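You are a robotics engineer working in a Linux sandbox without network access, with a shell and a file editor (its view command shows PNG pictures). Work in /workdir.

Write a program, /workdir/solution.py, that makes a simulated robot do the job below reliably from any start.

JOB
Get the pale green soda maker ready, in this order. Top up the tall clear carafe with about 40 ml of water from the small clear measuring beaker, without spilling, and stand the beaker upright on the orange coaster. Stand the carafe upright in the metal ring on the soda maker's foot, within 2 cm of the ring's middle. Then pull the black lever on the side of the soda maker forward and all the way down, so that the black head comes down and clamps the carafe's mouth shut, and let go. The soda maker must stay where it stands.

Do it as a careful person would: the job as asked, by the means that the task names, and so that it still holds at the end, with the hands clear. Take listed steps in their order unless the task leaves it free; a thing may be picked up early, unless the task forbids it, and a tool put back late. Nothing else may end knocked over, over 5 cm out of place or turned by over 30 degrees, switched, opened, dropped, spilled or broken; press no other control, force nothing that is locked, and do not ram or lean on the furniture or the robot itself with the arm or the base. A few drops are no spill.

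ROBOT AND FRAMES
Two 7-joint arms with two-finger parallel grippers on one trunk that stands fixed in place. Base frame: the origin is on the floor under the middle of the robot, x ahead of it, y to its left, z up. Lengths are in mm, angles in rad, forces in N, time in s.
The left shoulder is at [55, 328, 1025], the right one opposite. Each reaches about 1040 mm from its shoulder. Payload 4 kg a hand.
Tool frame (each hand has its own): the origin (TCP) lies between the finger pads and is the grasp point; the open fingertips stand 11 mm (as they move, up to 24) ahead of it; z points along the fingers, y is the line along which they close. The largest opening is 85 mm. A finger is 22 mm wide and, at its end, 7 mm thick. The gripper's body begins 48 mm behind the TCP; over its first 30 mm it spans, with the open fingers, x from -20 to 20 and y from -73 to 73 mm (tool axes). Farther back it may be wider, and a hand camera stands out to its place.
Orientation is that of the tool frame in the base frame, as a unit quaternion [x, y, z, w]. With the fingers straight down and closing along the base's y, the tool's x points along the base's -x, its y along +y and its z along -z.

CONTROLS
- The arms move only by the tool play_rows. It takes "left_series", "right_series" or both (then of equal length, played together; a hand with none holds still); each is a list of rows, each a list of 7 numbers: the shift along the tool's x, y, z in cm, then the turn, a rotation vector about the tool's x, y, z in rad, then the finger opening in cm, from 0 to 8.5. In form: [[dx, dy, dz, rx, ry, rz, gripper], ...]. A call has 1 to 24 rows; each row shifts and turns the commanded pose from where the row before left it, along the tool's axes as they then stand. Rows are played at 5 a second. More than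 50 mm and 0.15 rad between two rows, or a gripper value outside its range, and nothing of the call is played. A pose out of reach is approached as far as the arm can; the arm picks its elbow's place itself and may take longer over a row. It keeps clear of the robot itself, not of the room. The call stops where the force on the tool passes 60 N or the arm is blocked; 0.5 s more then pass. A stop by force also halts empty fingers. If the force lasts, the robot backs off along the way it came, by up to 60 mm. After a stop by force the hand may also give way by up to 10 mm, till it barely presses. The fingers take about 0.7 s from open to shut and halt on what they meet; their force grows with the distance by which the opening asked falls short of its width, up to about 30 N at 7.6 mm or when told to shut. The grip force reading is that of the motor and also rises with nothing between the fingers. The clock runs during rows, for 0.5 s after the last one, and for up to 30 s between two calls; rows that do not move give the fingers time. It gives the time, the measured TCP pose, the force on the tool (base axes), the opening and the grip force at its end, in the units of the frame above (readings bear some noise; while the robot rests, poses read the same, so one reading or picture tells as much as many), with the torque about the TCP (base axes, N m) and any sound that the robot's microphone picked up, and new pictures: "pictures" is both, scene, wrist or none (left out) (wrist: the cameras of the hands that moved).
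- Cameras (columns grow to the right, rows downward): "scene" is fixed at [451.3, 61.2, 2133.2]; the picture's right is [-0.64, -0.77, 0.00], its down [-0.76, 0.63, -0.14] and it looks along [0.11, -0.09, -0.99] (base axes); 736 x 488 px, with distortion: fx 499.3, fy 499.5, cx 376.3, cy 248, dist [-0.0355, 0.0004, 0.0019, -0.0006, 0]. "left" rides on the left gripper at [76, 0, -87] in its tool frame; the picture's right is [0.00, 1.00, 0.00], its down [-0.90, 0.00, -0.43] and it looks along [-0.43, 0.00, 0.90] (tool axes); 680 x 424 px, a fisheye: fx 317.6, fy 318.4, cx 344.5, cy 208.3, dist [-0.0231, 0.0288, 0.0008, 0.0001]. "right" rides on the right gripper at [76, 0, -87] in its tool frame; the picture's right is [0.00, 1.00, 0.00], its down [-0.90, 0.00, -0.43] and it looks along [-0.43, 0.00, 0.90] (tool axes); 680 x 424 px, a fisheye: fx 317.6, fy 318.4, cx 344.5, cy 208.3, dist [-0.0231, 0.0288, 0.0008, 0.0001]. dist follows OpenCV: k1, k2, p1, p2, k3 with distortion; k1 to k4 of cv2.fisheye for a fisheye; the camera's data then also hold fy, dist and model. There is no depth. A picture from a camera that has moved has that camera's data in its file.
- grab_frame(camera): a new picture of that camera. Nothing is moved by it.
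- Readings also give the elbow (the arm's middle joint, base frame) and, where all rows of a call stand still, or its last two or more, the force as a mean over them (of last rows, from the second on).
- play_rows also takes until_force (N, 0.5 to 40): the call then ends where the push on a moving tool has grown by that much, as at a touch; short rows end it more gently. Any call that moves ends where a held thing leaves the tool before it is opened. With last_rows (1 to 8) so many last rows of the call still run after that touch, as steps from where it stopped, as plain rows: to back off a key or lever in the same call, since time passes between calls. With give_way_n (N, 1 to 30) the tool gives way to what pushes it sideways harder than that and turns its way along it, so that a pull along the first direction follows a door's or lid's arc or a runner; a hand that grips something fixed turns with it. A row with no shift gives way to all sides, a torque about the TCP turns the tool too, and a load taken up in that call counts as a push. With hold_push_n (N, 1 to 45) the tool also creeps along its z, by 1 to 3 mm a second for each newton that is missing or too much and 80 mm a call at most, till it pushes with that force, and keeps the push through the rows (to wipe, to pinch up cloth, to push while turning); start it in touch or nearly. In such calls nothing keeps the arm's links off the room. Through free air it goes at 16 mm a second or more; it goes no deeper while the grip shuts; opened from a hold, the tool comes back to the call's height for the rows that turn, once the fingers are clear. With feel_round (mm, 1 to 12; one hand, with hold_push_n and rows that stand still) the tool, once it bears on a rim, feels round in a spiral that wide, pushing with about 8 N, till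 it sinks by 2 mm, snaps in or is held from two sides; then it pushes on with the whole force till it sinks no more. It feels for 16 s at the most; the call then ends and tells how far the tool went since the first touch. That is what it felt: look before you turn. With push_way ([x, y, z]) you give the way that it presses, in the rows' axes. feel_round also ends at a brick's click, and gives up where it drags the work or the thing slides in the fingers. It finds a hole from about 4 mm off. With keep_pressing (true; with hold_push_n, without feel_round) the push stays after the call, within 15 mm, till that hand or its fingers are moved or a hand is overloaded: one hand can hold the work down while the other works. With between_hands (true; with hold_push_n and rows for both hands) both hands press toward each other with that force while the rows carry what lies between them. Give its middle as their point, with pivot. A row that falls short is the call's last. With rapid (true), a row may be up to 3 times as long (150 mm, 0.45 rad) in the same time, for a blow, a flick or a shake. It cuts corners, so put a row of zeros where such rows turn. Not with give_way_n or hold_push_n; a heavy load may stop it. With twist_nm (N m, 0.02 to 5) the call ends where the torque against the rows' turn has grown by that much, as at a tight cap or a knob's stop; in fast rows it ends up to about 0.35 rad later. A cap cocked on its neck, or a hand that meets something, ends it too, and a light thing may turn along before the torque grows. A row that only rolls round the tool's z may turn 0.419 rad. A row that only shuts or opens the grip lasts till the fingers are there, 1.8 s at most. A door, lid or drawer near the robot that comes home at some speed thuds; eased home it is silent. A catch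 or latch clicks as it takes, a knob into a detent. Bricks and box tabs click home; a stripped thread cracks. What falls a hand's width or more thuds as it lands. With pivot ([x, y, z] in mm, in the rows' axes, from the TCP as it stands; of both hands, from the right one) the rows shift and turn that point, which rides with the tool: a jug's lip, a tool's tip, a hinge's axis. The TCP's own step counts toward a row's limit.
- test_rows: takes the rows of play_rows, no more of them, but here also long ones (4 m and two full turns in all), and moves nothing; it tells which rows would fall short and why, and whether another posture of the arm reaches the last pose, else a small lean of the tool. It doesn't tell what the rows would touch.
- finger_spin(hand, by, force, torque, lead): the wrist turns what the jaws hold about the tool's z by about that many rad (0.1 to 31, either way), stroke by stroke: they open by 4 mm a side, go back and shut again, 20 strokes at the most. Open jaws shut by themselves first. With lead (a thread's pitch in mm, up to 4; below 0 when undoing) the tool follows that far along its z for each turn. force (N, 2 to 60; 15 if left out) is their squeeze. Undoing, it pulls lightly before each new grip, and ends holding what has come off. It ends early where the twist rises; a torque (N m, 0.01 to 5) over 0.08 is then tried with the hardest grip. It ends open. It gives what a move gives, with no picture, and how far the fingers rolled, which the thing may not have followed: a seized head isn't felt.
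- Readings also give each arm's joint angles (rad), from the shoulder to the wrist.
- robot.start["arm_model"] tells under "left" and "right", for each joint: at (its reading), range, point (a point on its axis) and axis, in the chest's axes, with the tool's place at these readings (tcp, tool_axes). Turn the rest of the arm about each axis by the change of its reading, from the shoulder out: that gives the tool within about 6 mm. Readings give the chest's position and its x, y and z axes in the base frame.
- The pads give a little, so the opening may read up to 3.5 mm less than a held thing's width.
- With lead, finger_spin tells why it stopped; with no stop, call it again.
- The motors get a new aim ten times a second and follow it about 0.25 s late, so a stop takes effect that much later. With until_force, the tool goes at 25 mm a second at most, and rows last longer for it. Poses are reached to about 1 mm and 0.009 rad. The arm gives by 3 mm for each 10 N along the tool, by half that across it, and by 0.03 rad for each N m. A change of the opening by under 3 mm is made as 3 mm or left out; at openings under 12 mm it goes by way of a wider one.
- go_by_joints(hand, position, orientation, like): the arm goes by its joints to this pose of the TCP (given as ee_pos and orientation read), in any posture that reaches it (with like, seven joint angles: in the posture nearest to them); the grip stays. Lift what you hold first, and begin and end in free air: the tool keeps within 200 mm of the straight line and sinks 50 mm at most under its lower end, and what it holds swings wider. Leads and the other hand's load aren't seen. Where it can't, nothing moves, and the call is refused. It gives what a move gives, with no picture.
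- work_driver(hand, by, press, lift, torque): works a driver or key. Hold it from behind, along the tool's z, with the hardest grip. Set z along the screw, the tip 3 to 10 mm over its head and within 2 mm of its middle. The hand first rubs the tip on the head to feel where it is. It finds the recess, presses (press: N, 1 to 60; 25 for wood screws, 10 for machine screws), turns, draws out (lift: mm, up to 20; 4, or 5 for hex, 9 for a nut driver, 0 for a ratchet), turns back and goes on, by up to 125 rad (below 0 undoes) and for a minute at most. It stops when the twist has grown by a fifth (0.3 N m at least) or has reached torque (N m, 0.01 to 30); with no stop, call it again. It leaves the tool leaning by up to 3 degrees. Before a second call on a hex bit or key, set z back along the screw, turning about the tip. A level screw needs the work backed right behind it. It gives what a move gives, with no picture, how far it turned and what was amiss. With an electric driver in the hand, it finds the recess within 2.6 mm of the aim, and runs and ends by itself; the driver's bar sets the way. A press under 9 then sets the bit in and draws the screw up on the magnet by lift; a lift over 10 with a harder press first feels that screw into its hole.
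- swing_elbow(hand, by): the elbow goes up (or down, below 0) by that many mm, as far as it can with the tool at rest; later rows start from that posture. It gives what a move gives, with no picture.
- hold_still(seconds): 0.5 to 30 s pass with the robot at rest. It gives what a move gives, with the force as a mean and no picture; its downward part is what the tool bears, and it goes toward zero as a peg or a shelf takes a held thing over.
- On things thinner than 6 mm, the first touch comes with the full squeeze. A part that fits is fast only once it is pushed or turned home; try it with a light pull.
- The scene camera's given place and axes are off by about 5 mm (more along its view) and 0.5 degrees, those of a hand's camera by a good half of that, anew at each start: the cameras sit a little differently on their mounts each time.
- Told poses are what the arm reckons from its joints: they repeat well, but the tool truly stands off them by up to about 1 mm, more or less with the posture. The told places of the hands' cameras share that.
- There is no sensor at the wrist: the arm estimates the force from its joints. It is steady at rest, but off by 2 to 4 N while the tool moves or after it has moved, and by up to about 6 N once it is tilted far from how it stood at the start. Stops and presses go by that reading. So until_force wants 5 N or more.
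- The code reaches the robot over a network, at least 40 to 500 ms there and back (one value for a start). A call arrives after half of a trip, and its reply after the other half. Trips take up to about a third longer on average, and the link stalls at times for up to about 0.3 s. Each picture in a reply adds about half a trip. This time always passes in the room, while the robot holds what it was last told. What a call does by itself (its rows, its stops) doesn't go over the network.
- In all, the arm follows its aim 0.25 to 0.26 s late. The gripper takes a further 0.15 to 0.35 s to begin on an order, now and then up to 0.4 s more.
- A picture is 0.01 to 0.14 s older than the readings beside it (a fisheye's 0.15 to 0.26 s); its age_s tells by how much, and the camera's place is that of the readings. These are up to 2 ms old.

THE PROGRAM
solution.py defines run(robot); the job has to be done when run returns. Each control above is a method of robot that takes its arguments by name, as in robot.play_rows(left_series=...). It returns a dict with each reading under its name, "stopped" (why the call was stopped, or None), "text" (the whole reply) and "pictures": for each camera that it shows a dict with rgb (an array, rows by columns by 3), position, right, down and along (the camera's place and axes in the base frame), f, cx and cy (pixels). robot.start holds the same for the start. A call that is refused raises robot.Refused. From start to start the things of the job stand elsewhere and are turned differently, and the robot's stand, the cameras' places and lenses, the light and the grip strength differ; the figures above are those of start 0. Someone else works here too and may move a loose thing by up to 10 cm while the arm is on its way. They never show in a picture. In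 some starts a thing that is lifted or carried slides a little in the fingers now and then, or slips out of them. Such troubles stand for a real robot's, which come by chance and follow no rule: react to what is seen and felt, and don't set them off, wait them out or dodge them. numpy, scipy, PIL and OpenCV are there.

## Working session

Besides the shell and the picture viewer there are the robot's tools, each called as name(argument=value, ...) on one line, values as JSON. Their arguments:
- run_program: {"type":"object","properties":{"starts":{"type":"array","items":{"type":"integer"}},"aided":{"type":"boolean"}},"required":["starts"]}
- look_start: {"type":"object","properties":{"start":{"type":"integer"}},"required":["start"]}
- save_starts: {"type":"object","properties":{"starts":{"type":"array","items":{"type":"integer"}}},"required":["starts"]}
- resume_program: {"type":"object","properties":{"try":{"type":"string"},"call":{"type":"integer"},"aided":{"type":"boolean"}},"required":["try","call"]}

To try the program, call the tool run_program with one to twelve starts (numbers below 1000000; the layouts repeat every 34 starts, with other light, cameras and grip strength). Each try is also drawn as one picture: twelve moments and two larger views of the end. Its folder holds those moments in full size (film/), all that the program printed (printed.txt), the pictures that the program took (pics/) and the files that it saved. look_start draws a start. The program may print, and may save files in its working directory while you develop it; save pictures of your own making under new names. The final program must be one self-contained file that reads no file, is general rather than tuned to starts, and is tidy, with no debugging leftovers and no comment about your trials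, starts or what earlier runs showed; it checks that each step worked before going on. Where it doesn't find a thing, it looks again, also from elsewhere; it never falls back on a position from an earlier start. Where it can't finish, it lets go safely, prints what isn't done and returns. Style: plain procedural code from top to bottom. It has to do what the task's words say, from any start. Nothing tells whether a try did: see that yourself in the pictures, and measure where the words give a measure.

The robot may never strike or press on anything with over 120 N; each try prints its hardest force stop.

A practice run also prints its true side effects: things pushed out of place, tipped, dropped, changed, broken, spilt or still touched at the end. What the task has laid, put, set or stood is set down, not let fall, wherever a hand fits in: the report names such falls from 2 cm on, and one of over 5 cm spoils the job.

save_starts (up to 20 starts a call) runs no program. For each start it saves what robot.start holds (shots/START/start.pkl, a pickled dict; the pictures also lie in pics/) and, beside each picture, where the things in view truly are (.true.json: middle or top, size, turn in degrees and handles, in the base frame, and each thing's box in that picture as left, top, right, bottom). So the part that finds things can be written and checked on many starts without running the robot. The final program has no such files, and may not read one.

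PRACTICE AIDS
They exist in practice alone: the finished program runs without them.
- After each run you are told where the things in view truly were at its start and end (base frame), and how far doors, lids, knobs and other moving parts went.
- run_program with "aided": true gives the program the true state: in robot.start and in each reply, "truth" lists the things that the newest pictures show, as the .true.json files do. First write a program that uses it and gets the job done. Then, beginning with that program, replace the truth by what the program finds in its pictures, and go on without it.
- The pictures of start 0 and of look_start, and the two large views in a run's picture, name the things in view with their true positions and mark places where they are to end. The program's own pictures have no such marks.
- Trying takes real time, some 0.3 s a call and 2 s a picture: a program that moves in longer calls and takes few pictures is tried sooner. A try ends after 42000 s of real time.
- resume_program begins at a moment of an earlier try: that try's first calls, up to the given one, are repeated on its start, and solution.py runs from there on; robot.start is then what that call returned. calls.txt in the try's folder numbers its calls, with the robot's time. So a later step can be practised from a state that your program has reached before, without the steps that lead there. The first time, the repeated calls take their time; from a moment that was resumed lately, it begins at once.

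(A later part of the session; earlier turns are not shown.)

```bash
cd /workdir; mkdir -p v; cat > mont.py <<'E'
import sys,cv2,numpy as np
def mont(ims,cols,out,scale=1.0):
    ims=[cv2.imread(i) if isinstance(i,str) else i for i in ims]
    h=max(i.shape[0] for i in ims); w=max(i.shape[1] for i in ims)
    rows=(len(ims)+cols-1)//cols
    M=np.zeros((rows*h,cols*w,3),np.uint8)
    for k,i in enumerate(ims):
        if i.ndim==2: i=cv2.cvtColor(i,cv2.COLOR_GRAY2BGR)
        M[k//cols*h:k//cols*h+i.shape[0],k%cols*w:k%cols*w+i.shape[1]]=i
    if scale!=1: M=cv2.resize(M,None,fx=scale,fy=scale,interpolation=cv2.INTER_AREA if scale<1 else cv2.INTER_CUBIC)
    cv2.imwrite(out,M)
if __name__=='__main__':
    mont(sys.argv[4:],int(sys.argv[2]),sys.argv[1],float(sys.argv[3]))
E
python3 mont.py v/a.png 2 1 shots/{1,2,3,4,12,16}/pics/000_scene.png
```

```text
(no output)
```

View /workdir/v/a.png

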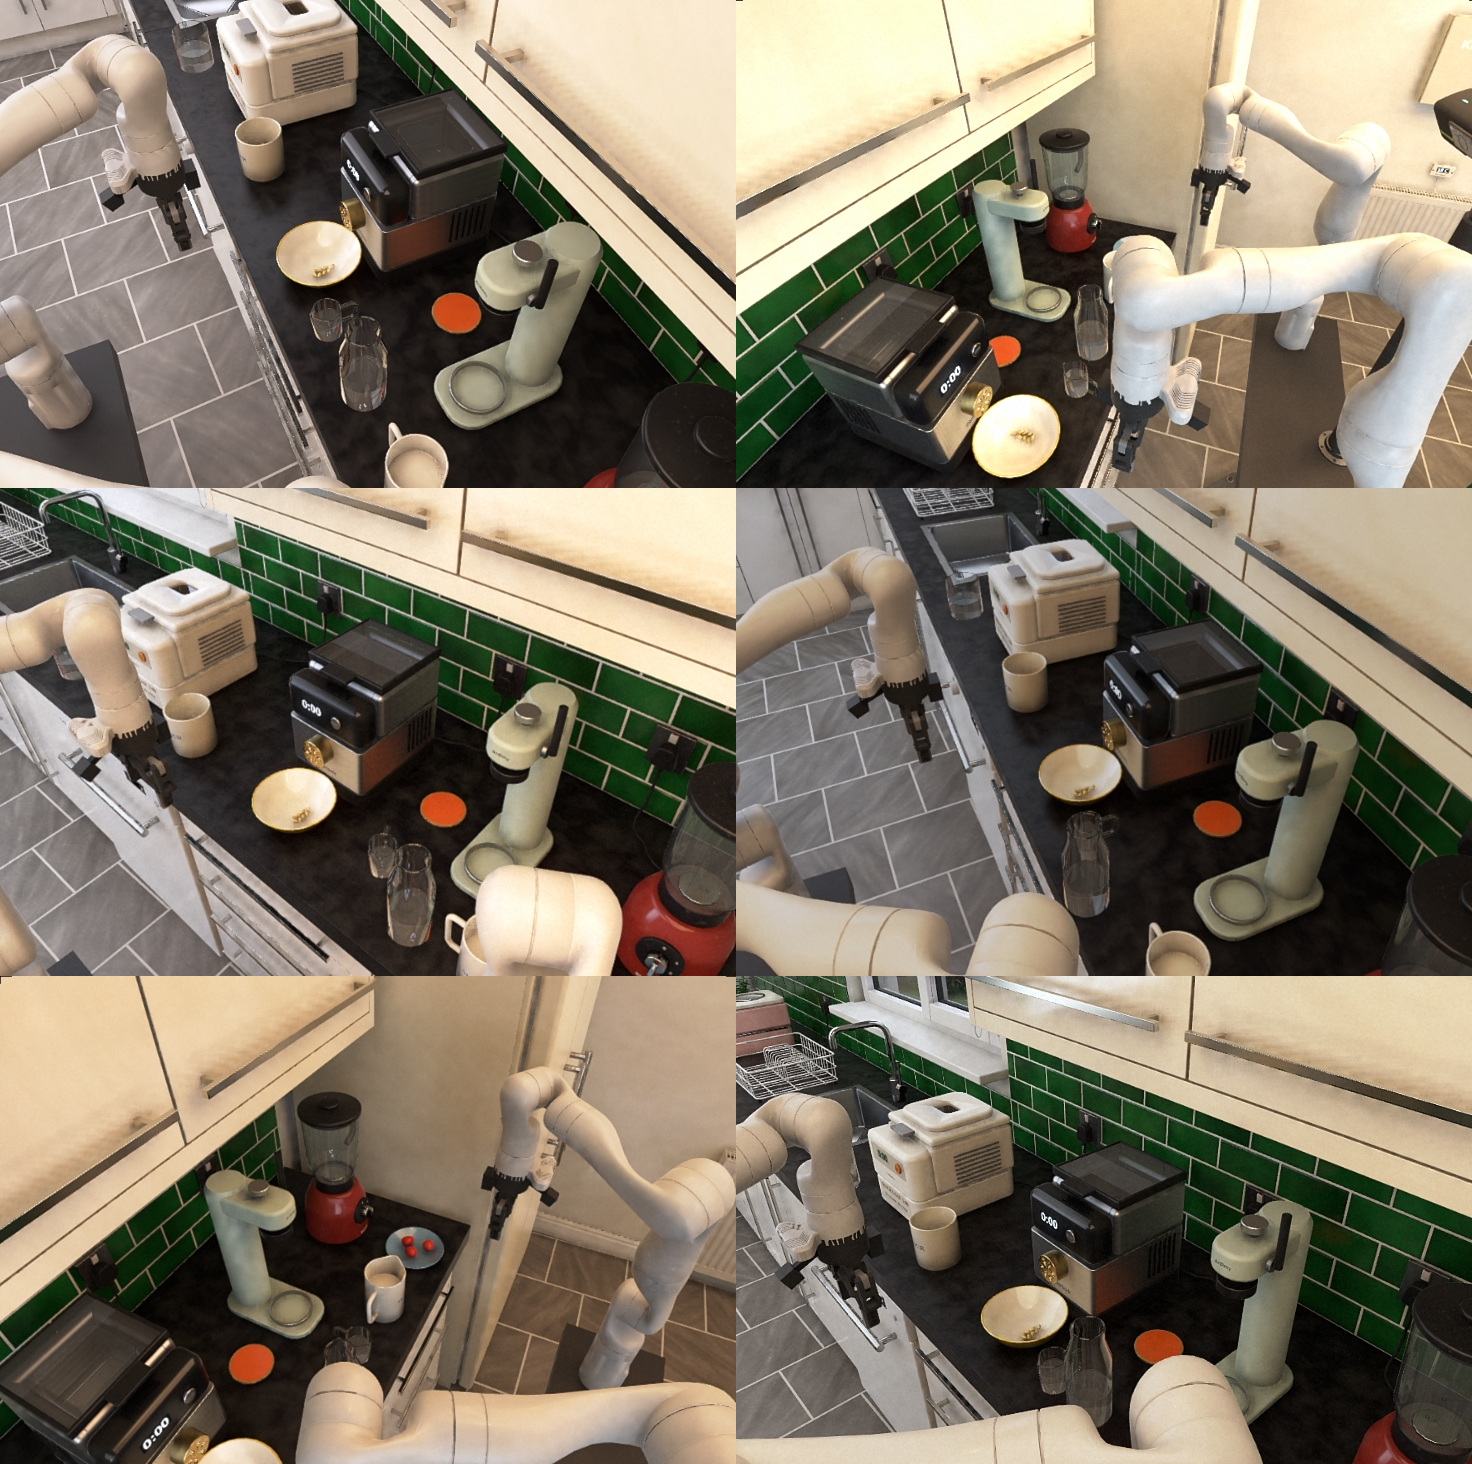

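```bash
cd /workdir; python3 -c "
import cv2
from mont import mont
a=cv2.imread('shots/1/pics/000_scene.png')[200:450,280:620]
b=cv2.imread('shots/16/pics/000_scene.png')[210:460,270:610]
mont([cv2.convertScaleAbs(x,alpha=1.4) for x in (a,b)],1,'v/a.png',3.5)
"; python3 mont.py v/b.png 2 1 shots/{1,3,12,24}/pics/000_{left,right}.png
```

```text
(no output)
```

View /workdir/v/a.png

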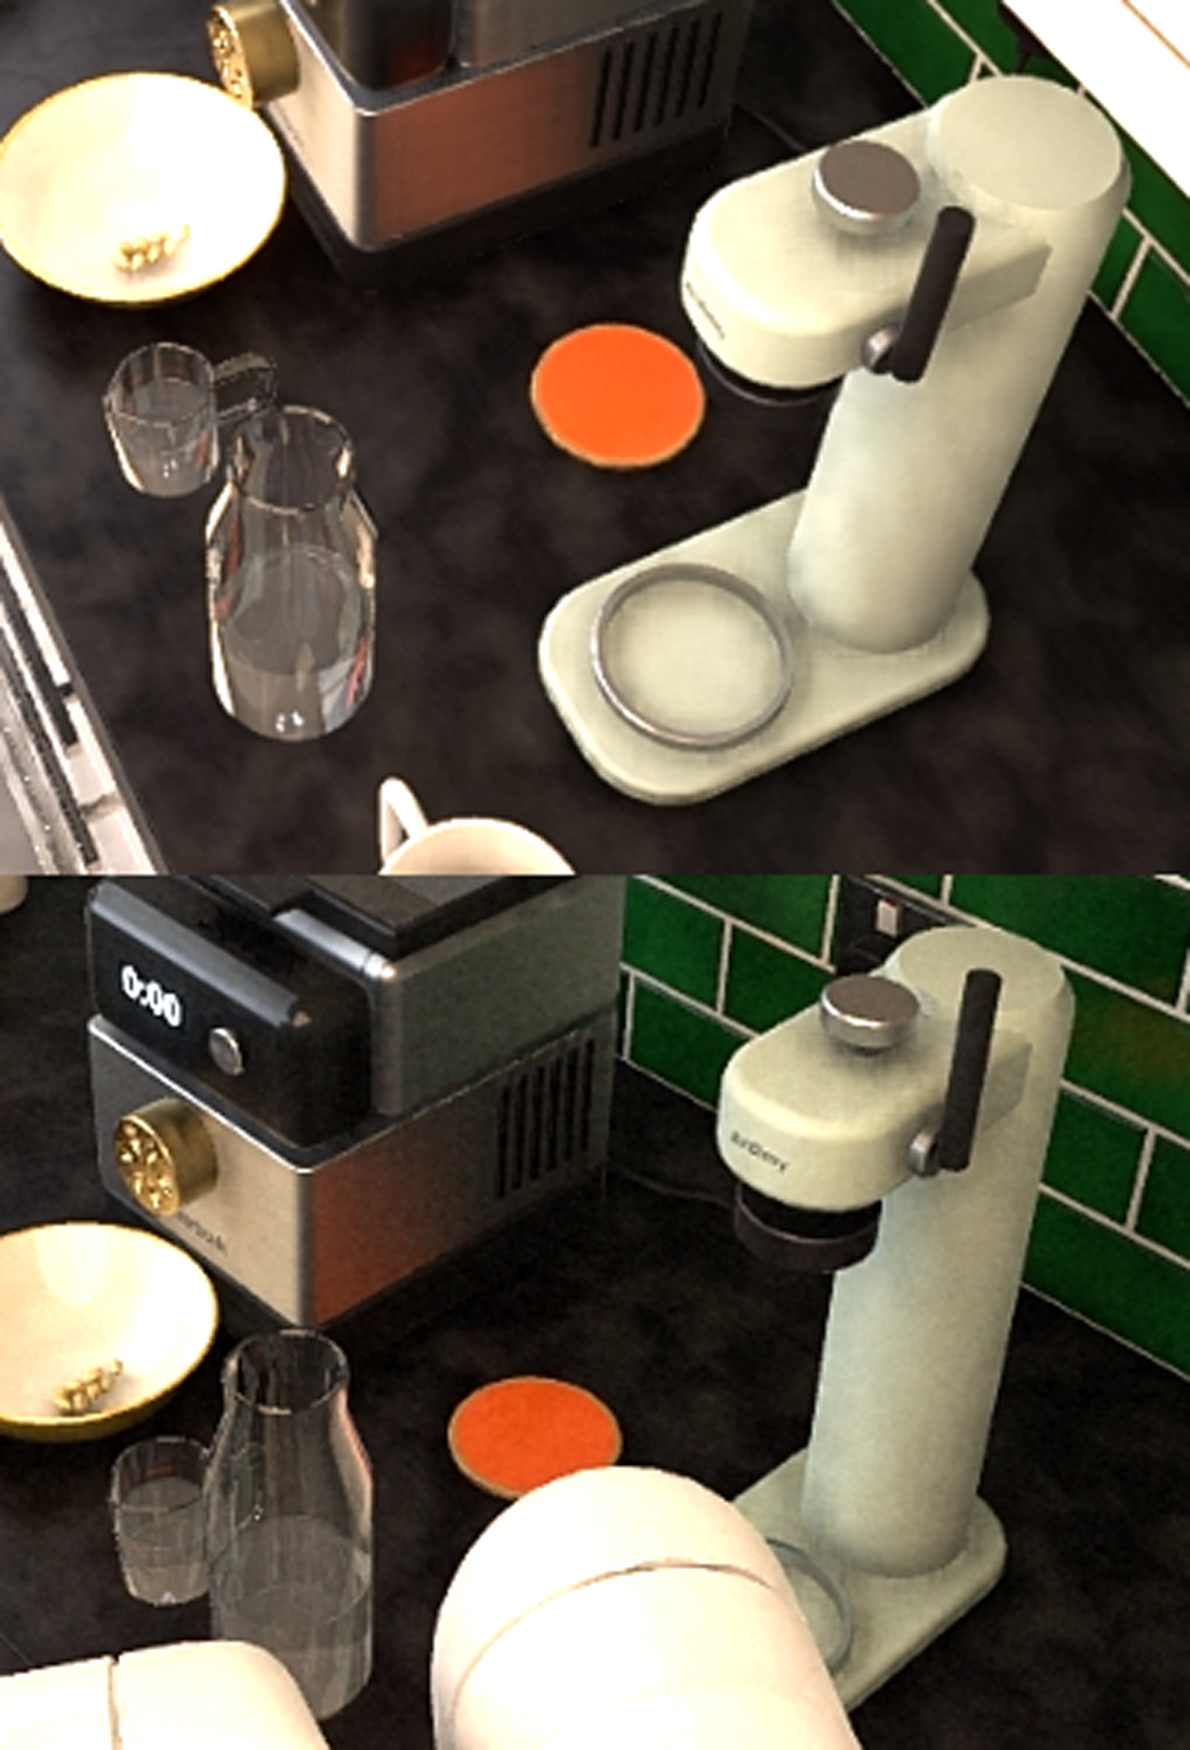

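View /workdir/v/b.png

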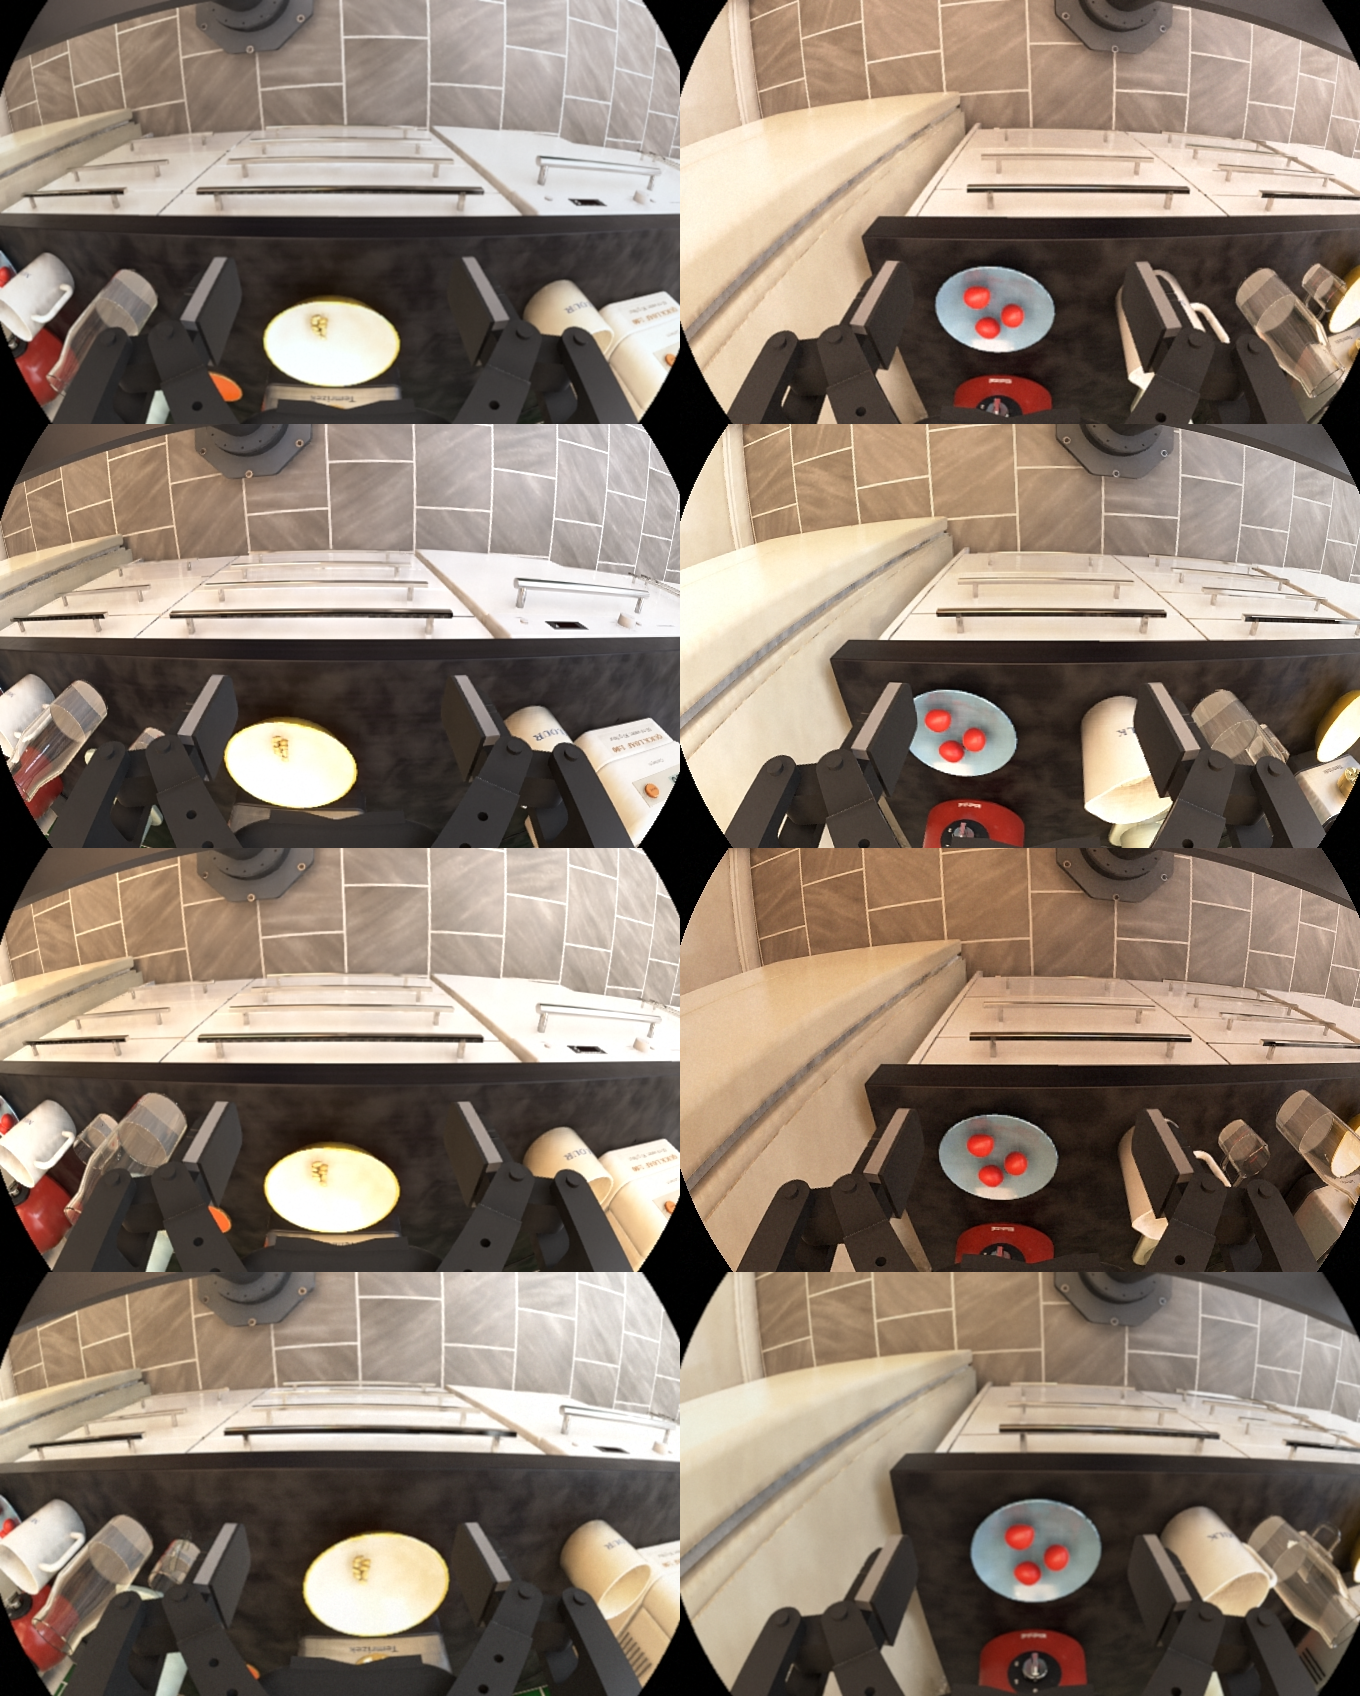

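```bash
cd /workdir; mkdir -p src; cat > src/base.py <<'E'
import numpy as np, cv2, pickle, time
from scipy.spatial.transform import Rotation as Rot

UP = np.array([0.0, 0.0, 1.0])
def rot(v): return Rot.from_rotvec(v).as_matrix()
def heading(az): return np.array([np.cos(az), np.sin(az), 0.0])
def aim(az, pitch, roll=0.0):
    z = heading(az) * np.cos(pitch) - UP * np.sin(pitch)
    x = heading(az) * np.sin(pitch) + UP * np.cos(pitch)
    return np.column_stack([x, np.cross(z, x), z]) @ rot([0, 0, roll])

def project(cam, P):
    d = np.asarray(P, float) - cam['position']
    x, y, z = d @ cam['right'], d @ cam['down'], d @ cam['along']
    k = cam['dist']
    if cam['model'] == 'fisheye':
        r = np.hypot(x, y) + 1e-9
        t = np.arctan2(r, z); t2 = t * t
        s = t * (1 + t2 * (k[0] + t2 * (k[1] + t2 * (k[2] + t2 * k[3])))) / r
        u, v = x * s, y * s
    else:
        x, y = x / z, y / z; r2 = x * x + y * y
        s = 1 + r2 * (k[0] + r2 * (k[1] + r2 * k[4]))
        u = x * s + 2 * k[2] * x * y + k[3] * (r2 + 2 * x * x)
        v = y * s + k[2] * (r2 + 2 * y * y) + 2 * k[3] * x * y
    return np.stack([cam['cx'] + cam['f'] * u, cam['cy'] + cam['fy'] * v], -1)

def rays(cam, px):
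    px = np.asarray(px, float)
    u, v = (px[..., 0] - cam['cx']) / cam['f'], (px[..., 1] - cam['cy']) / cam['fy']
    k = cam['dist']
    if cam['model'] == 'fisheye':
        r = np.hypot(u, v) + 1e-9; t = r.copy()
        for _ in range(8):
            t2 = t * t
            t = r / (1 + t2 * (k[0] + t2 * (k[1] + t2 * (k[2] + t2 * k[3]))))
        x, y, z = u / r * np.sin(t), v / r * np.sin(t), np.cos(t)
    else:
        x, y = u.copy(), v.copy()
        for _ in range(8):
            r2 = x * x + y * y; s = 1 + r2 * (k[0] + r2 * (k[1] + r2 * k[4]))
            x, y = (u - 2 * k[2] * x * y - k[3] * (r2 + 2 * x * x)) / s, (v - k[2] * (r2 + 2 * y * y) - 2 * k[3] * x * y) / s
        z = np.ones_like(x)
    d = x[..., None] * cam['right'] + y[..., None] * cam['down'] + z[..., None] * cam['along']
    return d / np.linalg.norm(d, axis=-1, keepdims=True)
E
cat > kin.py <<'E'
import sys; sys.path.insert(0,'/workdir/src')
from base import *
st=pickle.load(open('/workdir/shots/0/start.pkl','rb'))
M=st['arm_model']; CH=np.array(st['chest position'])
def fk(hand,q):
    m=M[hand]; R=np.eye(3); t=np.zeros(3); pts=[];axs=[]
    for i in range(7):
        p=np.array(m['point'][i]); a=np.array(m['axis'][i]); a=a/np.linalg.norm(a)
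        pts.append(R@p+t+CH); axs.append(R@a)
        Ri=rot(a*(q[i]-m['at'][i])); t=R@(p-Ri@p)+t; R=R@Ri
    return R@np.array(m['tcp'])+t+CH, R@np.array(m['tool_axes']).T, np.array(pts), np.array(axs)
def ik(hand,p,R,q0,it=60):
    q=np.array(q0,float); lim=np.array(M[hand]['range'])
    for _ in range(it):
        pp,RR,pts,axs=fk(hand,q)
        e=np.r_[(p-pp)/300,Rot.from_matrix(R@RR.T).as_rotvec()]
        if np.linalg.norm(e)<1e-3: return q,True
        J=np.r_[np.cross(axs,pp-pts).T/300,axs.T]
        dq=J.T@np.linalg.solve(J@J.T+0.003*np.eye(6),e)
        dq*=min(1,0.4/np.abs(dq).max())
        q=np.clip(q+dq,lim[:,0]+.03,lim[:,1]-.03)
    return q,False
if __name__=='__main__':
    np.set_printoptions(precision=2,suppress=True)
    for h in ('left','right'):
        print(fk(h,np.zeros(7))[:3])
E
python3 kin.py
cat > src/dev.py <<'E'
S = {}
LOG = []
def pose(hand):
    return np.array(S['r'][hand + '_ee_pos']), Rot.from_quat(S['r'][hand + '_orientation']).as_matrix()
def note(r):
    S['r'] = {**S.get('r', {}), **r}
    if r['stopped']: print('STOP', r['stopped'])
    return r
def rows_to(p0, R0, p1, R1, grip, step=35.0, turn=0.12):
    w = Rot.from_matrix(R0.T @ R1).as_rotvec()
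    n = max(1, int(np.ceil(max(np.linalg.norm(p1 - p0) / step, np.linalg.norm(w) / turn))))
    return [[*((R0 @ rot(w * i / n)).T @ (p1 - p0) / n / 10), *(w / n), grip / 10] for i in range(n)]
def move(hand, p, R, grip=85, step=35.0, turn=0.12, **kw):
    p0, R0 = pose(hand)
    rows = [[float(x) for x in r] for r in rows_to(p0, R0, np.array(p, float), R, grip, step, turn)]
    for i in range(0, len(rows), 24):
        r = note(S['robot'].play_rows(**{hand + '_series': rows[i:i + 24]}, **kw))
        if r['stopped']: break
    p1, R1 = pose(hand)
    print(hand, 't%.1f' % r['time'], 'at', p1, 'err', np.round(p1 - p, 1), round(float(np.linalg.norm(Rot.from_matrix(R.T @ R1).as_rotvec())), 3), 'q', r[hand + '_joint angles'], 'elbow', r[hand + '_elbow'], 'F', r[hand + '_ft_force'], 'gap', r[hand + '_finger_gap'])
    return r
def snap(cam, tag=''):
    r = S['robot'].grab_frame(camera=cam)
    pic = dict(r['pictures'][cam]); pic['tag'] = tag; pic['cam'] = cam; pic['truth'] = r.get('truth')
    pic['state'] = {k: v for k, v in S['r'].items() if k not in ('pictures', 'arm_model', 'truth')}
    LOG.append(pic)
    pickle.dump(pic, open('snap_%03d.pkl' % (len(LOG) - 1), 'wb'))
    return pic
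def true(name):
    t = S['robot'].start['truth']
    t = t['things'] if isinstance(t, dict) else t
    return [x for x in t if x['name'] == name][0]
def cam_pose(eye, target):
    d = np.array(target, float) - eye
    R = aim(np.arctan2(d[1], d[0]), np.arctan2(-d[2], np.hypot(d[0], d[1])) - 0.444)
    return np.array(eye) - R @ [76, 0, -87], R
E
cat > src/e1.py <<'E'
def run(robot):
    S['robot'] = robot; note(robot.start)
    print(robot.start.get('truth'))
    D = np.radians
    for hand, s in (('left', 1), ('right', -1)):
        p, R = pose(hand)
        move(hand, p + [0, 0, 100], R)
        p, R = pose(hand)
        move(hand, p, aim(D(-90 * s), D(90)))
        move(hand, p, aim(D(-45 * s), D(90)))
        move(hand, [400, 220 * s, 1250], aim(D(-35 * s), D(25)))
        snap(hand)
    r = robot.test_rows(left_series=[[0, 0, 10, 0, 0, 0, 8.5], [0, 0, 80, 0, 0, 0, 8.5]])
    print({k: v for k, v in r.items() if k != 'pictures'})
    r = robot.grab_frame(camera='scene'); print({k: v for k, v in r.items() if k not in ('pictures', 'truth')})
    snap('scene')
E
cat src/base.py src/dev.py src/e1.py > solution.py
```

```text
(array([  60.08,  328.64, 2069.36]), array([[-1., -0.,  0.],
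       [ 0., -1.,  0.],
       [ 0.,  0.,  1.]]), array([[  60.  ,  329.9 ,  896.3 ],
       [  60.04,  335.31, 1024.7 ],
       [  60.03,  341.68, 1235.11],
       [  60.04,  335.26, 1445.52],
       [  60.11,  328.9 , 1653.9 ],
       [  60.06,  328.78, 1759.86],
       [  60.03,  328.63, 1927.36]]))
(array([  59.94, -328.75, 2069.34]), array([[-1.,  0., -0.],
       [-0., -1.,  0.],
       [-0.,  0.,  1.]]), array([[  60.  , -330.1 ,  896.3 ],
       [  60.03, -335.51, 1024.7 ],
       [  60.02, -341.89, 1235.14],
       [  60.08, -335.46, 1445.49],
       [  60.11, -329.1 , 1653.95],
       [  60.12, -328.95, 1759.84],
       [  60.04, -328.74, 1927.34]]))
```

run_program(starts=[1], aided=true)

```text
start 1: the program ran to its end; ended at 12 s after 13 calls; force stops 0; side effects: none; picture: runs/003_start1/film.png
truly, at the start (base frame, mm): small measuring beaker middle [590.0, 170.0, 945.0], turned 180.0 degrees; soda carafe middle [576.0, 25.0, 1007.0], turned 35.0 degrees; cork coaster middle [809.0, 102.0, 913.0], turned -58.0 degrees; soda maker stand top [755.0, -60.0, 926.0], turned -90.0 degrees; soda maker clamp lever middle [770.0, -114.0, 1268.0], turned to 0.1 degrees (shut 0.0, open 85.0); strawberry middle [550.0, -388.0, 929.0], turned -154.0 degrees; strawberry middle [581.0, -347.0, 929.0], turned 86.0 degrees; blue berry dish middle [580.0, -370.0, 921.0], turned 90.0 degrees; strawberry middle [604.0, -380.0, 930.0], turned -29.0 degrees; white milk pitcher middle [570.0, -150.0, 972.0], turned -90.0 degrees; yellow pasta dish middle [615.0, 320.0, 936.0], turned 90.0 degrees; pasta die ring middle [689.0, 320.0, 1035.0], turned to 60.0 degrees (shut 0.0, open 60.0); pasta maker start button middle [701.0, 275.0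, 1123.0], slid to -0.0 (shut 0.0, open 3.0); blender speed dial middle [717.0, -370.0, 995.0], turned to 0.0 degrees (shut 0.0, open 120.0); flour crock middle [610.0, 660.0, 965.0], turned -90.0 degrees; blender jug middle [810.0, -395.0, 1163.0], turned -90.0 degrees
truly, at the end (base frame, mm): small measuring beaker middle [590.0, 170.0, 945.0], turned 180.0 degrees; soda carafe middle [576.0, 25.0, 1007.0], turned 35.0 degrees; cork coaster middle [809.0, 102.0, 913.0], turned -58.0 degrees; soda maker stand top [755.0, -60.0, 926.0], turned -90.0 degrees; soda maker clamp lever middle [770.0, -114.0, 1268.0], turned to 0.1 degrees (shut 0.0, open 85.0); pasta maker start button middle [701.0, 275.0, 1123.0], slid to -0.0 (shut 0.0, open 3.0); strawberry middle [550.0, -388.0, 929.0], turned -154.0 degrees; strawberry middle [581.0, -347.0, 929.0], turned 86.0 degrees; pasta die ring middle [689.0, 320.0, 1035.0], turned to 60.0 degrees (shut 0.0, open 60.0); white milk pitcher middle [570.0, -150.0, 972.0], turned -90.0 degrees; blue berry dish middle [580.0, -370.0, 921.0], turned 90.0 degrees; strawberry middle [604.0, -380.0, 930.0], turned -29.0 degrees; yellow pasta dish middle [615.0, 320.0, 936.0], turned 90.0 degrees; blender lid middle [810.0, -370.0, 1272.0], turned -90.0 degrees; blender jug middle [810.0, -395.0, 1163.0], turned -90.0 degrees
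truly, parts that move: soda maker clamp lever turns from 0 (shut) to 85 (open) degrees: 0.1 at the start, 0.1 to 0.1 on the way, 0.1 at the end; pasta die ring turns from 0 (shut) to 60 (open) degrees: 60 at the start, 60 to 60 on the way, 60 at the end; pasta maker start button slides from 0 (shut) to 3 (open) mm: -0 at the start, -0 to -0 on the way, -0 at the end; blender speed dial turns from 0 (shut) to 120 (open) degrees: 0 at the start, 0 to 0 on the way, 0 at the end
beaker', 'centre': [590.0, 170.0, 945.0], 'size': [91.0, 52.0, 70.0], 'yaw': 180.0, 'tilt': 0, 'foot_top_z': [910.0, 980.0], 'handles': [[628.0, 170.0, 948.0]]}, {'name': 'soda carafe', 'centre': [576.0, 25.0, 1007.0], 'size': [78.0, 78.0, 194.0], 'yaw': 35.0, 'tilt': 0, 'foot_top_z': [910.0, 1104.0]}, {'name': 'cork coaster', 'centre': [809.0, 102.0, 913.0], 'size': [96.0, 96.0, 6.0], 'yaw': -58.0, 'tilt': 0, 'foot_top_z': [910.0, 916.0]}, {'name': 'soda maker stand', 'top': [755.0, -60.0, 926.0], 'size': [86.0, 86.0], 'yaw': -90.0}, {'name': 'soda maker clamp lever', 'centre': [770.0, -114.0, 1268.0], 'handles': [[770.0, -116.0, 1300.0]], 'moves': 'turns', 'axis': [0.0, -1.0, 0.0], 'pivot': [770.0, -110.0, 1232.0], 'now': 0.1, 'shut_open': [0.0, 85.0]}, {'name': 'pasta maker start button', 'centre': [701.0, 275.0, 1123.0], 'handles': [[698.0, 275.0, 1123.0]], 'moves': 'slides', 'axis': [1.0, 0.0, 0.0], 'now': -0.0, 'shut_open': [0.0, 3.0]}, {'name': 'strawberry', 'centre': [550.0, -388.0, 929.0], 'size': [30.0, 34.0, 30.0], 'yaw': -154.0, 'tilt': 33, 'foot_top_z': [907.0, 951.0]}, {'name': 'strawberry', 'centre': [581.0, -347.0, 929.0], 'size': [30.0, 34.0, 30.0], 'yaw': 86.0, 'tilt': 17, 'foot_top_z': [910.0, 949.0]}, {'name': 'pasta die ring', 'centre': [689.0, 320.0, 1035.0], 'handles': [[687.0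, 320.0, 1035.0]], 'moves': 'turns', 'axis': [1.0, 0.0, 0.0], 'pivot': [690.0, 320.0, 1035.0], 'now': 60.0, 'shut_open': [0.0, 60.0]}, {'name': 'white milk pitcher', 'centre': [570.0, -150.0, 972.0], 'size': [130.0, 90.0, 125.0], 'yaw': -90.0, 'tilt': 0, 'foot_top_z': [910.0, 1035.0], 'handles': [[570.0, -93.0, 979.0]]}, {'name': 'blue berry dish', 'centre': [580.0, -370.0, 921.0], 'size': [150.0, 150.0, 22.0], 'yaw': 90.0, 'tilt': 0, 'foot_top_z': [910.0, 932.0]}, {'name': 'strawberry', 'centre': [604.0, -380.0, 930.0], 'size': [30.0, 34.0, 30.0], 'yaw': -29.0, 'tilt': 12, 'foot_top_z': [911.0, 949.0]}, {'name': 'yellow pasta dish', 'centre': [615.0, 320.0, 936.0], 'size': [170.0, 170.0, 52.0], 'yaw': 90.0, 'tilt': 0, 'foot_top_z': [910.0, 962.0]}, {'name': 'blender lid', 'centre': [810.0, -370.0, 1272.0], 'size': [148.0, 144.0, 39.0], 'yaw': -90.0, 'tilt': 0, 'foot_top_z': [1253.0, 1292.0], 'handles': [[810.0, -370.0, 1286.0]]}, {'name': 'blender jug', 'centre': [810.0, -395.0, 1163.0], 'size': [190.0, 136.0, 205.0], 'yaw': -90.0, 'tilt': 0, 'foot_top_z': [1060.0, 1265.0], 'handles': [[810.0, -478.0, 1187.0]]}]}
{'stopped': None, 'text': 'taken', 'taken': ''}
```

```bash
cd /workdir; ls runs/003_start1 runs/003_start1/*/; cut -c1-420 runs/003_start1/printed.txt; cat runs/003_start1/calls.txt | cut -c1-200; ls
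```

```text
runs/003_start1:
calls.txt
film
film.png
pics
printed.txt
snap_000.pkl
snap_001.pkl
snap_002.pkl
solution.py

runs/003_start1/film/:
00_0s.png
01_0s.png
02_5s.png
03_5s.png
04_11s.png
05_11s.png
06_12s.png
07_12s.png
08_12s.png
09_12s.png
10_12s.png
11_12s.png

runs/003_start1/pics/:
000_left.json
000_left.png
000_right.json
000_right.png
000_scene.json
000_scene.png
006_left.json
006_left.png
012_right.json
012_right.png
014_scene.json
014_scene.png
015_scene.json
015_scene.png
[{'name': 'small measuring beaker', 'centre': [590.0, 170.0, 945.0], 'size': [91.0, 52.0, 70.0], 'yaw': 180.0, 'tilt': 0, 'foot_top_z': [910.0, 980.0], 'handles': [[628.0, 170.0, 948.0]]}, {'name': 'soda carafe', 'centre': [576.0, 25.0, 1007.0], 'size': [78.0, 78.0, 194.0], 'yaw': 35.0, 'tilt': 0, 'foot_top_z': [910.0, 1104.0]}, {'name': 'cork coaster', 'centre': [809.0, 102.0, 913.0], 'size': [96.0, 96.0, 6.0], 'yaw
left t1.2 at [ 373.6  335.3 1229.6] err [ 0.2 -0.3  0.3] 0.003 q [-2.03, -0.246, -1.541, 1.211, -0.264, 1.923, -2.747] elbow [98.0, 226.9, 1431.0] F [-0.5, -0.4, -0.9] gap 85.2
left t3.3 at [ 373.4  336.8 1227.2] err [-0.2  1.5 -2.4] 0.919 q [-2.133, -0.489, -1.189, 1.223, -0.515, 2.049, -3.061] elbow [159.9, 153.0, 1394.0] F [-0.7, -0.4, 0.7] gap 85.2
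left t4.2 at [ 372.5  337.3 1226.5] err [-1.1  2.  -3.1] 1.698 q [-2.128, -0.489, -1.183, 1.23, -0.513, 2.046, -3.065] elbow [158.9, 152.9, 1392.8] F [0.5, -0.2, -0.2] gap 85.2
left t5.2 at [ 372.5  337.4 1226.4] err [-27.5 117.4 -23.6] 2.088 q [-2.122, -0.489, -1.173, 1.236, -0.52, 2.042, -3.072] elbow [158.0, 152.0, 1394.1] F [0.2, -0.2, -0.7] gap 85.2
right t6.9 at [ 373.5 -334.9 1229.5] err [-0.3  0.4 -0.1] 0.002 q [-2.044, -0.335, -1.398, 1.213, -0.358, 1.962, -2.627] elbow [115.9, -197.0, 1420.1] F [1.3, 0.1, -1.1] gap 85.2
right t9.0 at [ 373.  -336.2 1226.9] err [-0.5 -1.3 -2.6] 0.917 q [-2.121, -0.494, -1.173, 1.23, -0.517, 2.044, -3.061] elbow [159.0, -151.0, 1393.0] F [0.8, 0.2, -0.9] gap 85.2
right t9.9 at [ 373.5 -336.9 1226.3] err [ 0.  -2.  -3.2] 1.69 q [-2.124, -0.496, -1.171, 1.232, -0.52, 2.044, -3.068] elbow [160.2, -150.0, 1392.1] F [0.2, 0.0, -0.8] gap 85.2
right t10.8 at [ 373.4 -336.7 1226.2] err [ -26.6 -116.7  -23.8] 2.081 q [-2.126, -0.494, -1.168, 1.236, -0.527, 2.046, -3.075] elbow [159.9, -150.9, 1392.0] F [0.1, 0.1, -1.2] gap 85.2
{'stopped': None, 'text': 'every row is in reach', 'every row is in reach': '', 'truth': [{'name': 'small measuring beaker', 'centre': [590.0, 170.0, 945.0], 'size': [91.0, 52.0, 70.0], 'yaw': 180.0, 'tilt': 0, 'foot_top_z': [910.0, 980.0], 'handles': [[628.0, 170.0, 948.0]]}, {'name': 'soda carafe', 'centre': [576.0, 25.0, 1007.0], 'size': [78.0, 78.0, 194.0], 'yaw': 35.0, 'tilt': 0, 'foot_top_z': [910.0, 1104.0]}, 
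{'stopped': None, 'text': 'taken', 'taken': ''}
1 1.2 s play_rows
2 3.3 s play_rows
3 4.2 s play_rows
4 5.2 s play_rows
5 5.5 s grab_frame
6 6.9 s play_rows
7 9.0 s play_rows
8 9.9 s play_rows
9 10.8 s play_rows
10 11.0 s grab_frame
11 11.3 s test_rows
12 11.6 s grab_frame
13 11.9 s grab_frame
kin.py
mont.py
pics
runs
shots
solution.py
src
start0
tab.py
v
```

View /workdir/runs/003_start1/film.png

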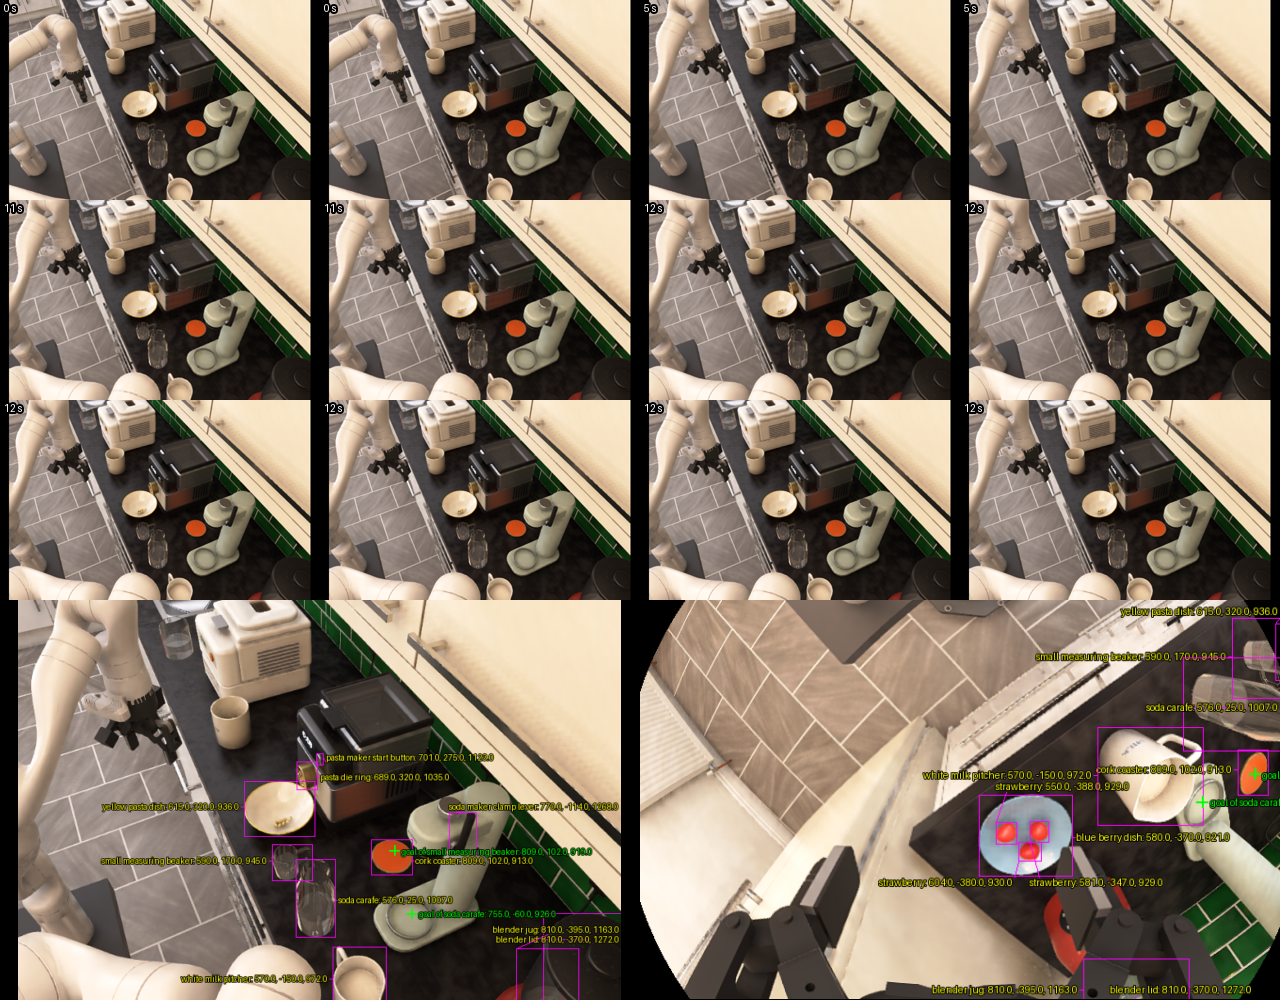

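```bash
cd /workdir; cat > src/e1.py <<'E'
def run(robot):
    S['robot'] = robot; note(robot.start)
    D = np.radians
    for hand, s in (('left', 1), ('right', -1)):
        p, R = pose(hand)
        move(hand, p + [0, 0, 50], aim(D(90 * s), D(90)))
        move(hand, p + [0, 0, 50], aim(D(0), D(90)))
        move(hand, [400, 220 * s, 1250], aim(D(-30 * s), D(25)))
        snap(hand)
    snap('scene')
    B = np.array(true('small measuring beaker')['centre']); C = np.array(true('soda carafe')['centre']); T = np.array(true('soda maker stand')['top'])
    move('left', *cam_pose([400, 250, 1200], B)); snap('left')
    move('left', *cam_pose([420, 200, 1100], B)); snap('left')
    move('left', *cam_pose([390, 330, 1060], B)); snap('left')
    move('left', *cam_pose([400, 250, 1200], B))
    move('left', *cam_pose([540, 190, 1200], B)); snap('left')
    move('left', *cam_pose([400, 250, 1250], C)); snap('left')
    move('left', *cam_pose([500, 300, 1300], T + [0, 0, 250])); snap('left')
    move('left', [400, 320, 1250], aim(D(-30), D(25)))
    move('right', *cam_pose([400, -200, 1300], T + [0, 0, 250])); snap('right')
    move('right', *cam_pose([520, -120, 1300], T + [0, -50, 300])); snap('right')
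    move('right', *cam_pose([560, -260, 1330], T + [0, -50, 320])); snap('right')
    move('right', *cam_pose([500, -100, 1220], T + [0, 0, 220])); snap('right')
    move('right', *cam_pose([520, -120, 1250], T + [0, 0, 50])); snap('right')
    snap('scene')
E
cat src/base.py src/dev.py src/e1.py > solution.py
```

```text
(no output)
```

run_program(starts=[1], aided=true)

```text
start 1: the program ran to its end; ended at 48 s after 34 calls; force stops 0; side effects: none; picture: runs/004_start1/film.png
truly, at the start (base frame, mm): small measuring beaker middle [590.0, 170.0, 945.0], turned 180.0 degrees; soda carafe middle [576.0, 25.0, 1007.0], turned 35.0 degrees; cork coaster middle [809.0, 102.0, 913.0], turned -58.0 degrees; soda maker stand top [755.0, -60.0, 926.0], turned -90.0 degrees; soda maker clamp lever middle [770.0, -114.0, 1268.0], turned to 0.1 degrees (shut 0.0, open 85.0); strawberry middle [550.0, -388.0, 929.0], turned -154.0 degrees; strawberry middle [581.0, -347.0, 929.0], turned 86.0 degrees; blue berry dish middle [580.0, -370.0, 921.0], turned 90.0 degrees; strawberry middle [604.0, -380.0, 930.0], turned -29.0 degrees; white milk pitcher middle [570.0, -150.0, 972.0], turned -90.0 degrees; yellow pasta dish middle [615.0, 320.0, 936.0], turned 90.0 degrees; pasta die ring middle [689.0, 320.0, 1035.0], turned to 60.0 degrees (shut 0.0, open 60.0); pasta maker start button middle [701.0, 275.0, 1123.0], slid to -0.0 (shut 0.0, open 3.0); blender speed dial middle [717.0, -370.0, 995.0], turned to 0.0 degrees (shut 0.0, open 120.0); flour crock middle [610.0, 660.0, 965.0], turned -90.0 degrees; blender jug middle [810.0, -395.0, 1163.0], turned -90.0 degrees
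truly, at the end (base frame, mm): small measuring beaker middle [590.0, 170.0, 945.0], turned 180.0 degrees; soda carafe middle [576.0, 25.0, 1007.0], turned 35.0 degrees; cork coaster middle [809.0, 102.0, 913.0], turned -58.0 degrees; soda maker stand top [755.0, -60.0, 926.0], turned -90.0 degrees; soda maker clamp lever middle [770.0, -114.0, 1268.0], turned to 0.1 degrees (shut 0.0, open 85.0); white milk pitcher middle [570.0, -150.0, 972.0], turned -90.0 degrees; soda maker head middle [755.0, -60.0, 1182.0], slid to 0.2 (shut 0.0, open 53.0); soda maker gas button middle [780.0, -60.0, 1274.0], slid to -0.0 (shut 0.0, open 8.0); soda maker middle [800.0, -60.0, 1086.0], turned -90.0 degrees; pasta maker start button middle [701.0, 275.0, 1123.0], slid to -0.0 (shut 0.0, open 3.0); blender speed dial middle [717.0, -370.0, 995.0], turned to 0.0 degrees (shut 0.0, open 120.0); blue berry dish middle [580.0, -370.0, 921.0], turned 90.0 degrees; pasta die ring middle [689.0, 320.0, 1035.0], turned to 60.0 degrees (shut 0.0, open 60.0); blender jug middle [810.0, -395.0, 1163.0], turned -90.0 degrees; blender lid middle [810.0, -370.0, 1272.0], turned -90.0 degrees; yellow pasta dish middle [615.0, 320.0, 936.0], turned 90.0 degrees
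truly, parts that move: soda maker clamp lever turns from 0 (shut) to 85 (open) degrees: 0.1 at the start, 0.1 to 0.1 on the way, 0.1 at the end; pasta die ring turns from 0 (shut) to 60 (open) degrees: 60 at the start, 60 to 60 on the way, 60 at the end; pasta maker start button slides from 0 (shut) to 3 (open) mm: -0 at the start, -0 to -0 on the way, -0 at the end; blender speed dial turns from 0 (shut) to 120 (open) degrees: 0 at the start, 0 to 0 on the way, 0 at the end; soda maker head slides from 0 (shut) to 53 (open) mm: 0.2 at the start, 0.2 to 0.2 on the way, 0.2 at the end; soda maker gas button slides from 0 (shut) to 8 (open) mm: -0 at the start, -0 to -0 on the way, -0 at the end; pasta maker lid turns from 0 (shut) to 98 (open) degrees: -0 at the start, -0 to -0 on the way, -0 at the end; cutlery top drawer slides from 0 (shut) to 445 (open) mm: 0 at the start, 0 to 0 on the way, 0 at the end
5.2
right t20.1 at [ 399.7 -219.6 1251.2] err [-0.3  0.4  1.2] 0.007 q [-2.082, 0.7, -2.669, 2.11, 0.529, 0.548, -0.248] elbow [-86.9, -556.1, 1347.9] F [-1.2, -0.2, -1.0] gap 85.2
left t22.7 at [ 441.8  232.7 1094.2] err [-0.2  0.4  0.3] 0.005 q [-2.293, 0.363, -2.393, 2.534, 0.592, -0.232, -0.241] elbow [-48.0, 428.0, 1420.0] F [-0.5, -1.2, 0.3] gap 85.2
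left t23.9 at [ 441.8  232.8 1094.2] err [-39.1  43.6  91.8] 0.273 q [-2.295, 0.361, -2.395, 2.532, 0.592, -0.232, -0.241] elbow [-48.0, 428.0, 1420.0] F [-0.7, -0.8, 0.2] gap 85.2
left t25.1 at [ 441.8  232.8 1094.2] err [-17.4 -41.8 108.3] 0.538 q [-2.295, 0.363, -2.395, 2.532, 0.592, -0.232, -0.241] elbow [-48.0, 428.0, 1420.0] F [-0.7, -0.8, 0.3] gap 85.2
left t26.4 at [ 441.8  232.6 1094.4] err [-0.2  0.3  0.5] 0.006 q [-2.29, 0.367, -2.4, 2.524, 0.59, -0.209, -0.244] elbow [-48.9, 428.9, 1418.9] F [-2.3, 1.5, 0.0] gap 85.2
left t28.4 at [ 533.7  192.6 1084.1] err [ 0.8 -0.2 -0.6] 0.003 q [-0.972, 0.251, -1.419, 1.885, 0.436, 0.59, -0.265] elbow [106.0, 417.0, 1434.0] F [-1.0, 0.5, -0.5] gap 85.2
left t30.9 at [ 439.   198.8 1154.4] err [-0.7 -0.4  0.3] 0.006 q [-1.532, 0.991, -2.025, 2.318, 0.728, 0.154, 0.136] elbow [58.9, 679.2, 1260.0] F [0.5, 0.4, 0.8] gap 85.2
left t33.0 at [ 557.6  219.3 1239.1] err [ 0.6 -0.2 -0.7] 0.008 q [-1.185, 1.365, -1.929, 2.046, 0.88, 0.052, 0.332] elbow [201.3, 715.9, 1116.8] F [0.6, 0.3, -0.6] gap 85.2
left t35.4 at [ 399.7  320.4 1248.4] err [-0.3  0.4 -1.6] 0.005 q [-2.035, 0.904, -2.503, 2.049, 0.513, 0.712, -0.005] elbow [-102.1, 616.0, 1287.8] F [-0.6, -0.1, 1.1] gap 85.2
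right t37.7 at [ 476.5 -173.3 1237.8] err [-12.9  -8.6   1.9] 0.087 q [-2.499, 0.236, -2.719, 2.531, 0.246, -0.791, -0.082] elbow [-26.9, -373.1, 1435.1] F [-2.7, -0.3, -0.6] gap 85.2
right t39.8 at [ 616.9 -116.1 1237. ] err [ 0.3 -0.2  0.2] 0.006 q [-2.093, -0.314, -2.592, 2.131, -0.607, -0.995, 0.25] elbow [111.1, -205.9, 1423.8] F [-1.4, 0.0, -1.1] gap 85.2
right t42.5 at [ 635.  -201.6 1264.6] err [-0.4  0.4  0.1] 0.007 q [-2.773, -0.307, -2.374, 2.025, 0.979, -1.353, -0.859] elbow [177.0, -267.0, 1424.9] F [-2.4, 0.8, -0.9] gap 85.2
right t44.9 at [ 597.9  -85.3 1158.8] err [ 0.8 -0.5 -0.5] 0.005 q [-1.751, -0.737, -2.037, 2.267, -0.349, -1.093, -0.454] elbow [96.9, -45.1, 1332.9] F [-1.4, 0.3, -0.4] gap 85.2
right t47.0 at [ 568.3 -107.5 1146.2] err [-0.4  0.1  0.2] 0.009 q [-1.447, -0.195, -1.798, 2.107, -0.143, -0.171, -0.08] elbow [35.8, -244.1, 1435.9] F [-1.1, 0.1, -1.3] gap 85.2
```

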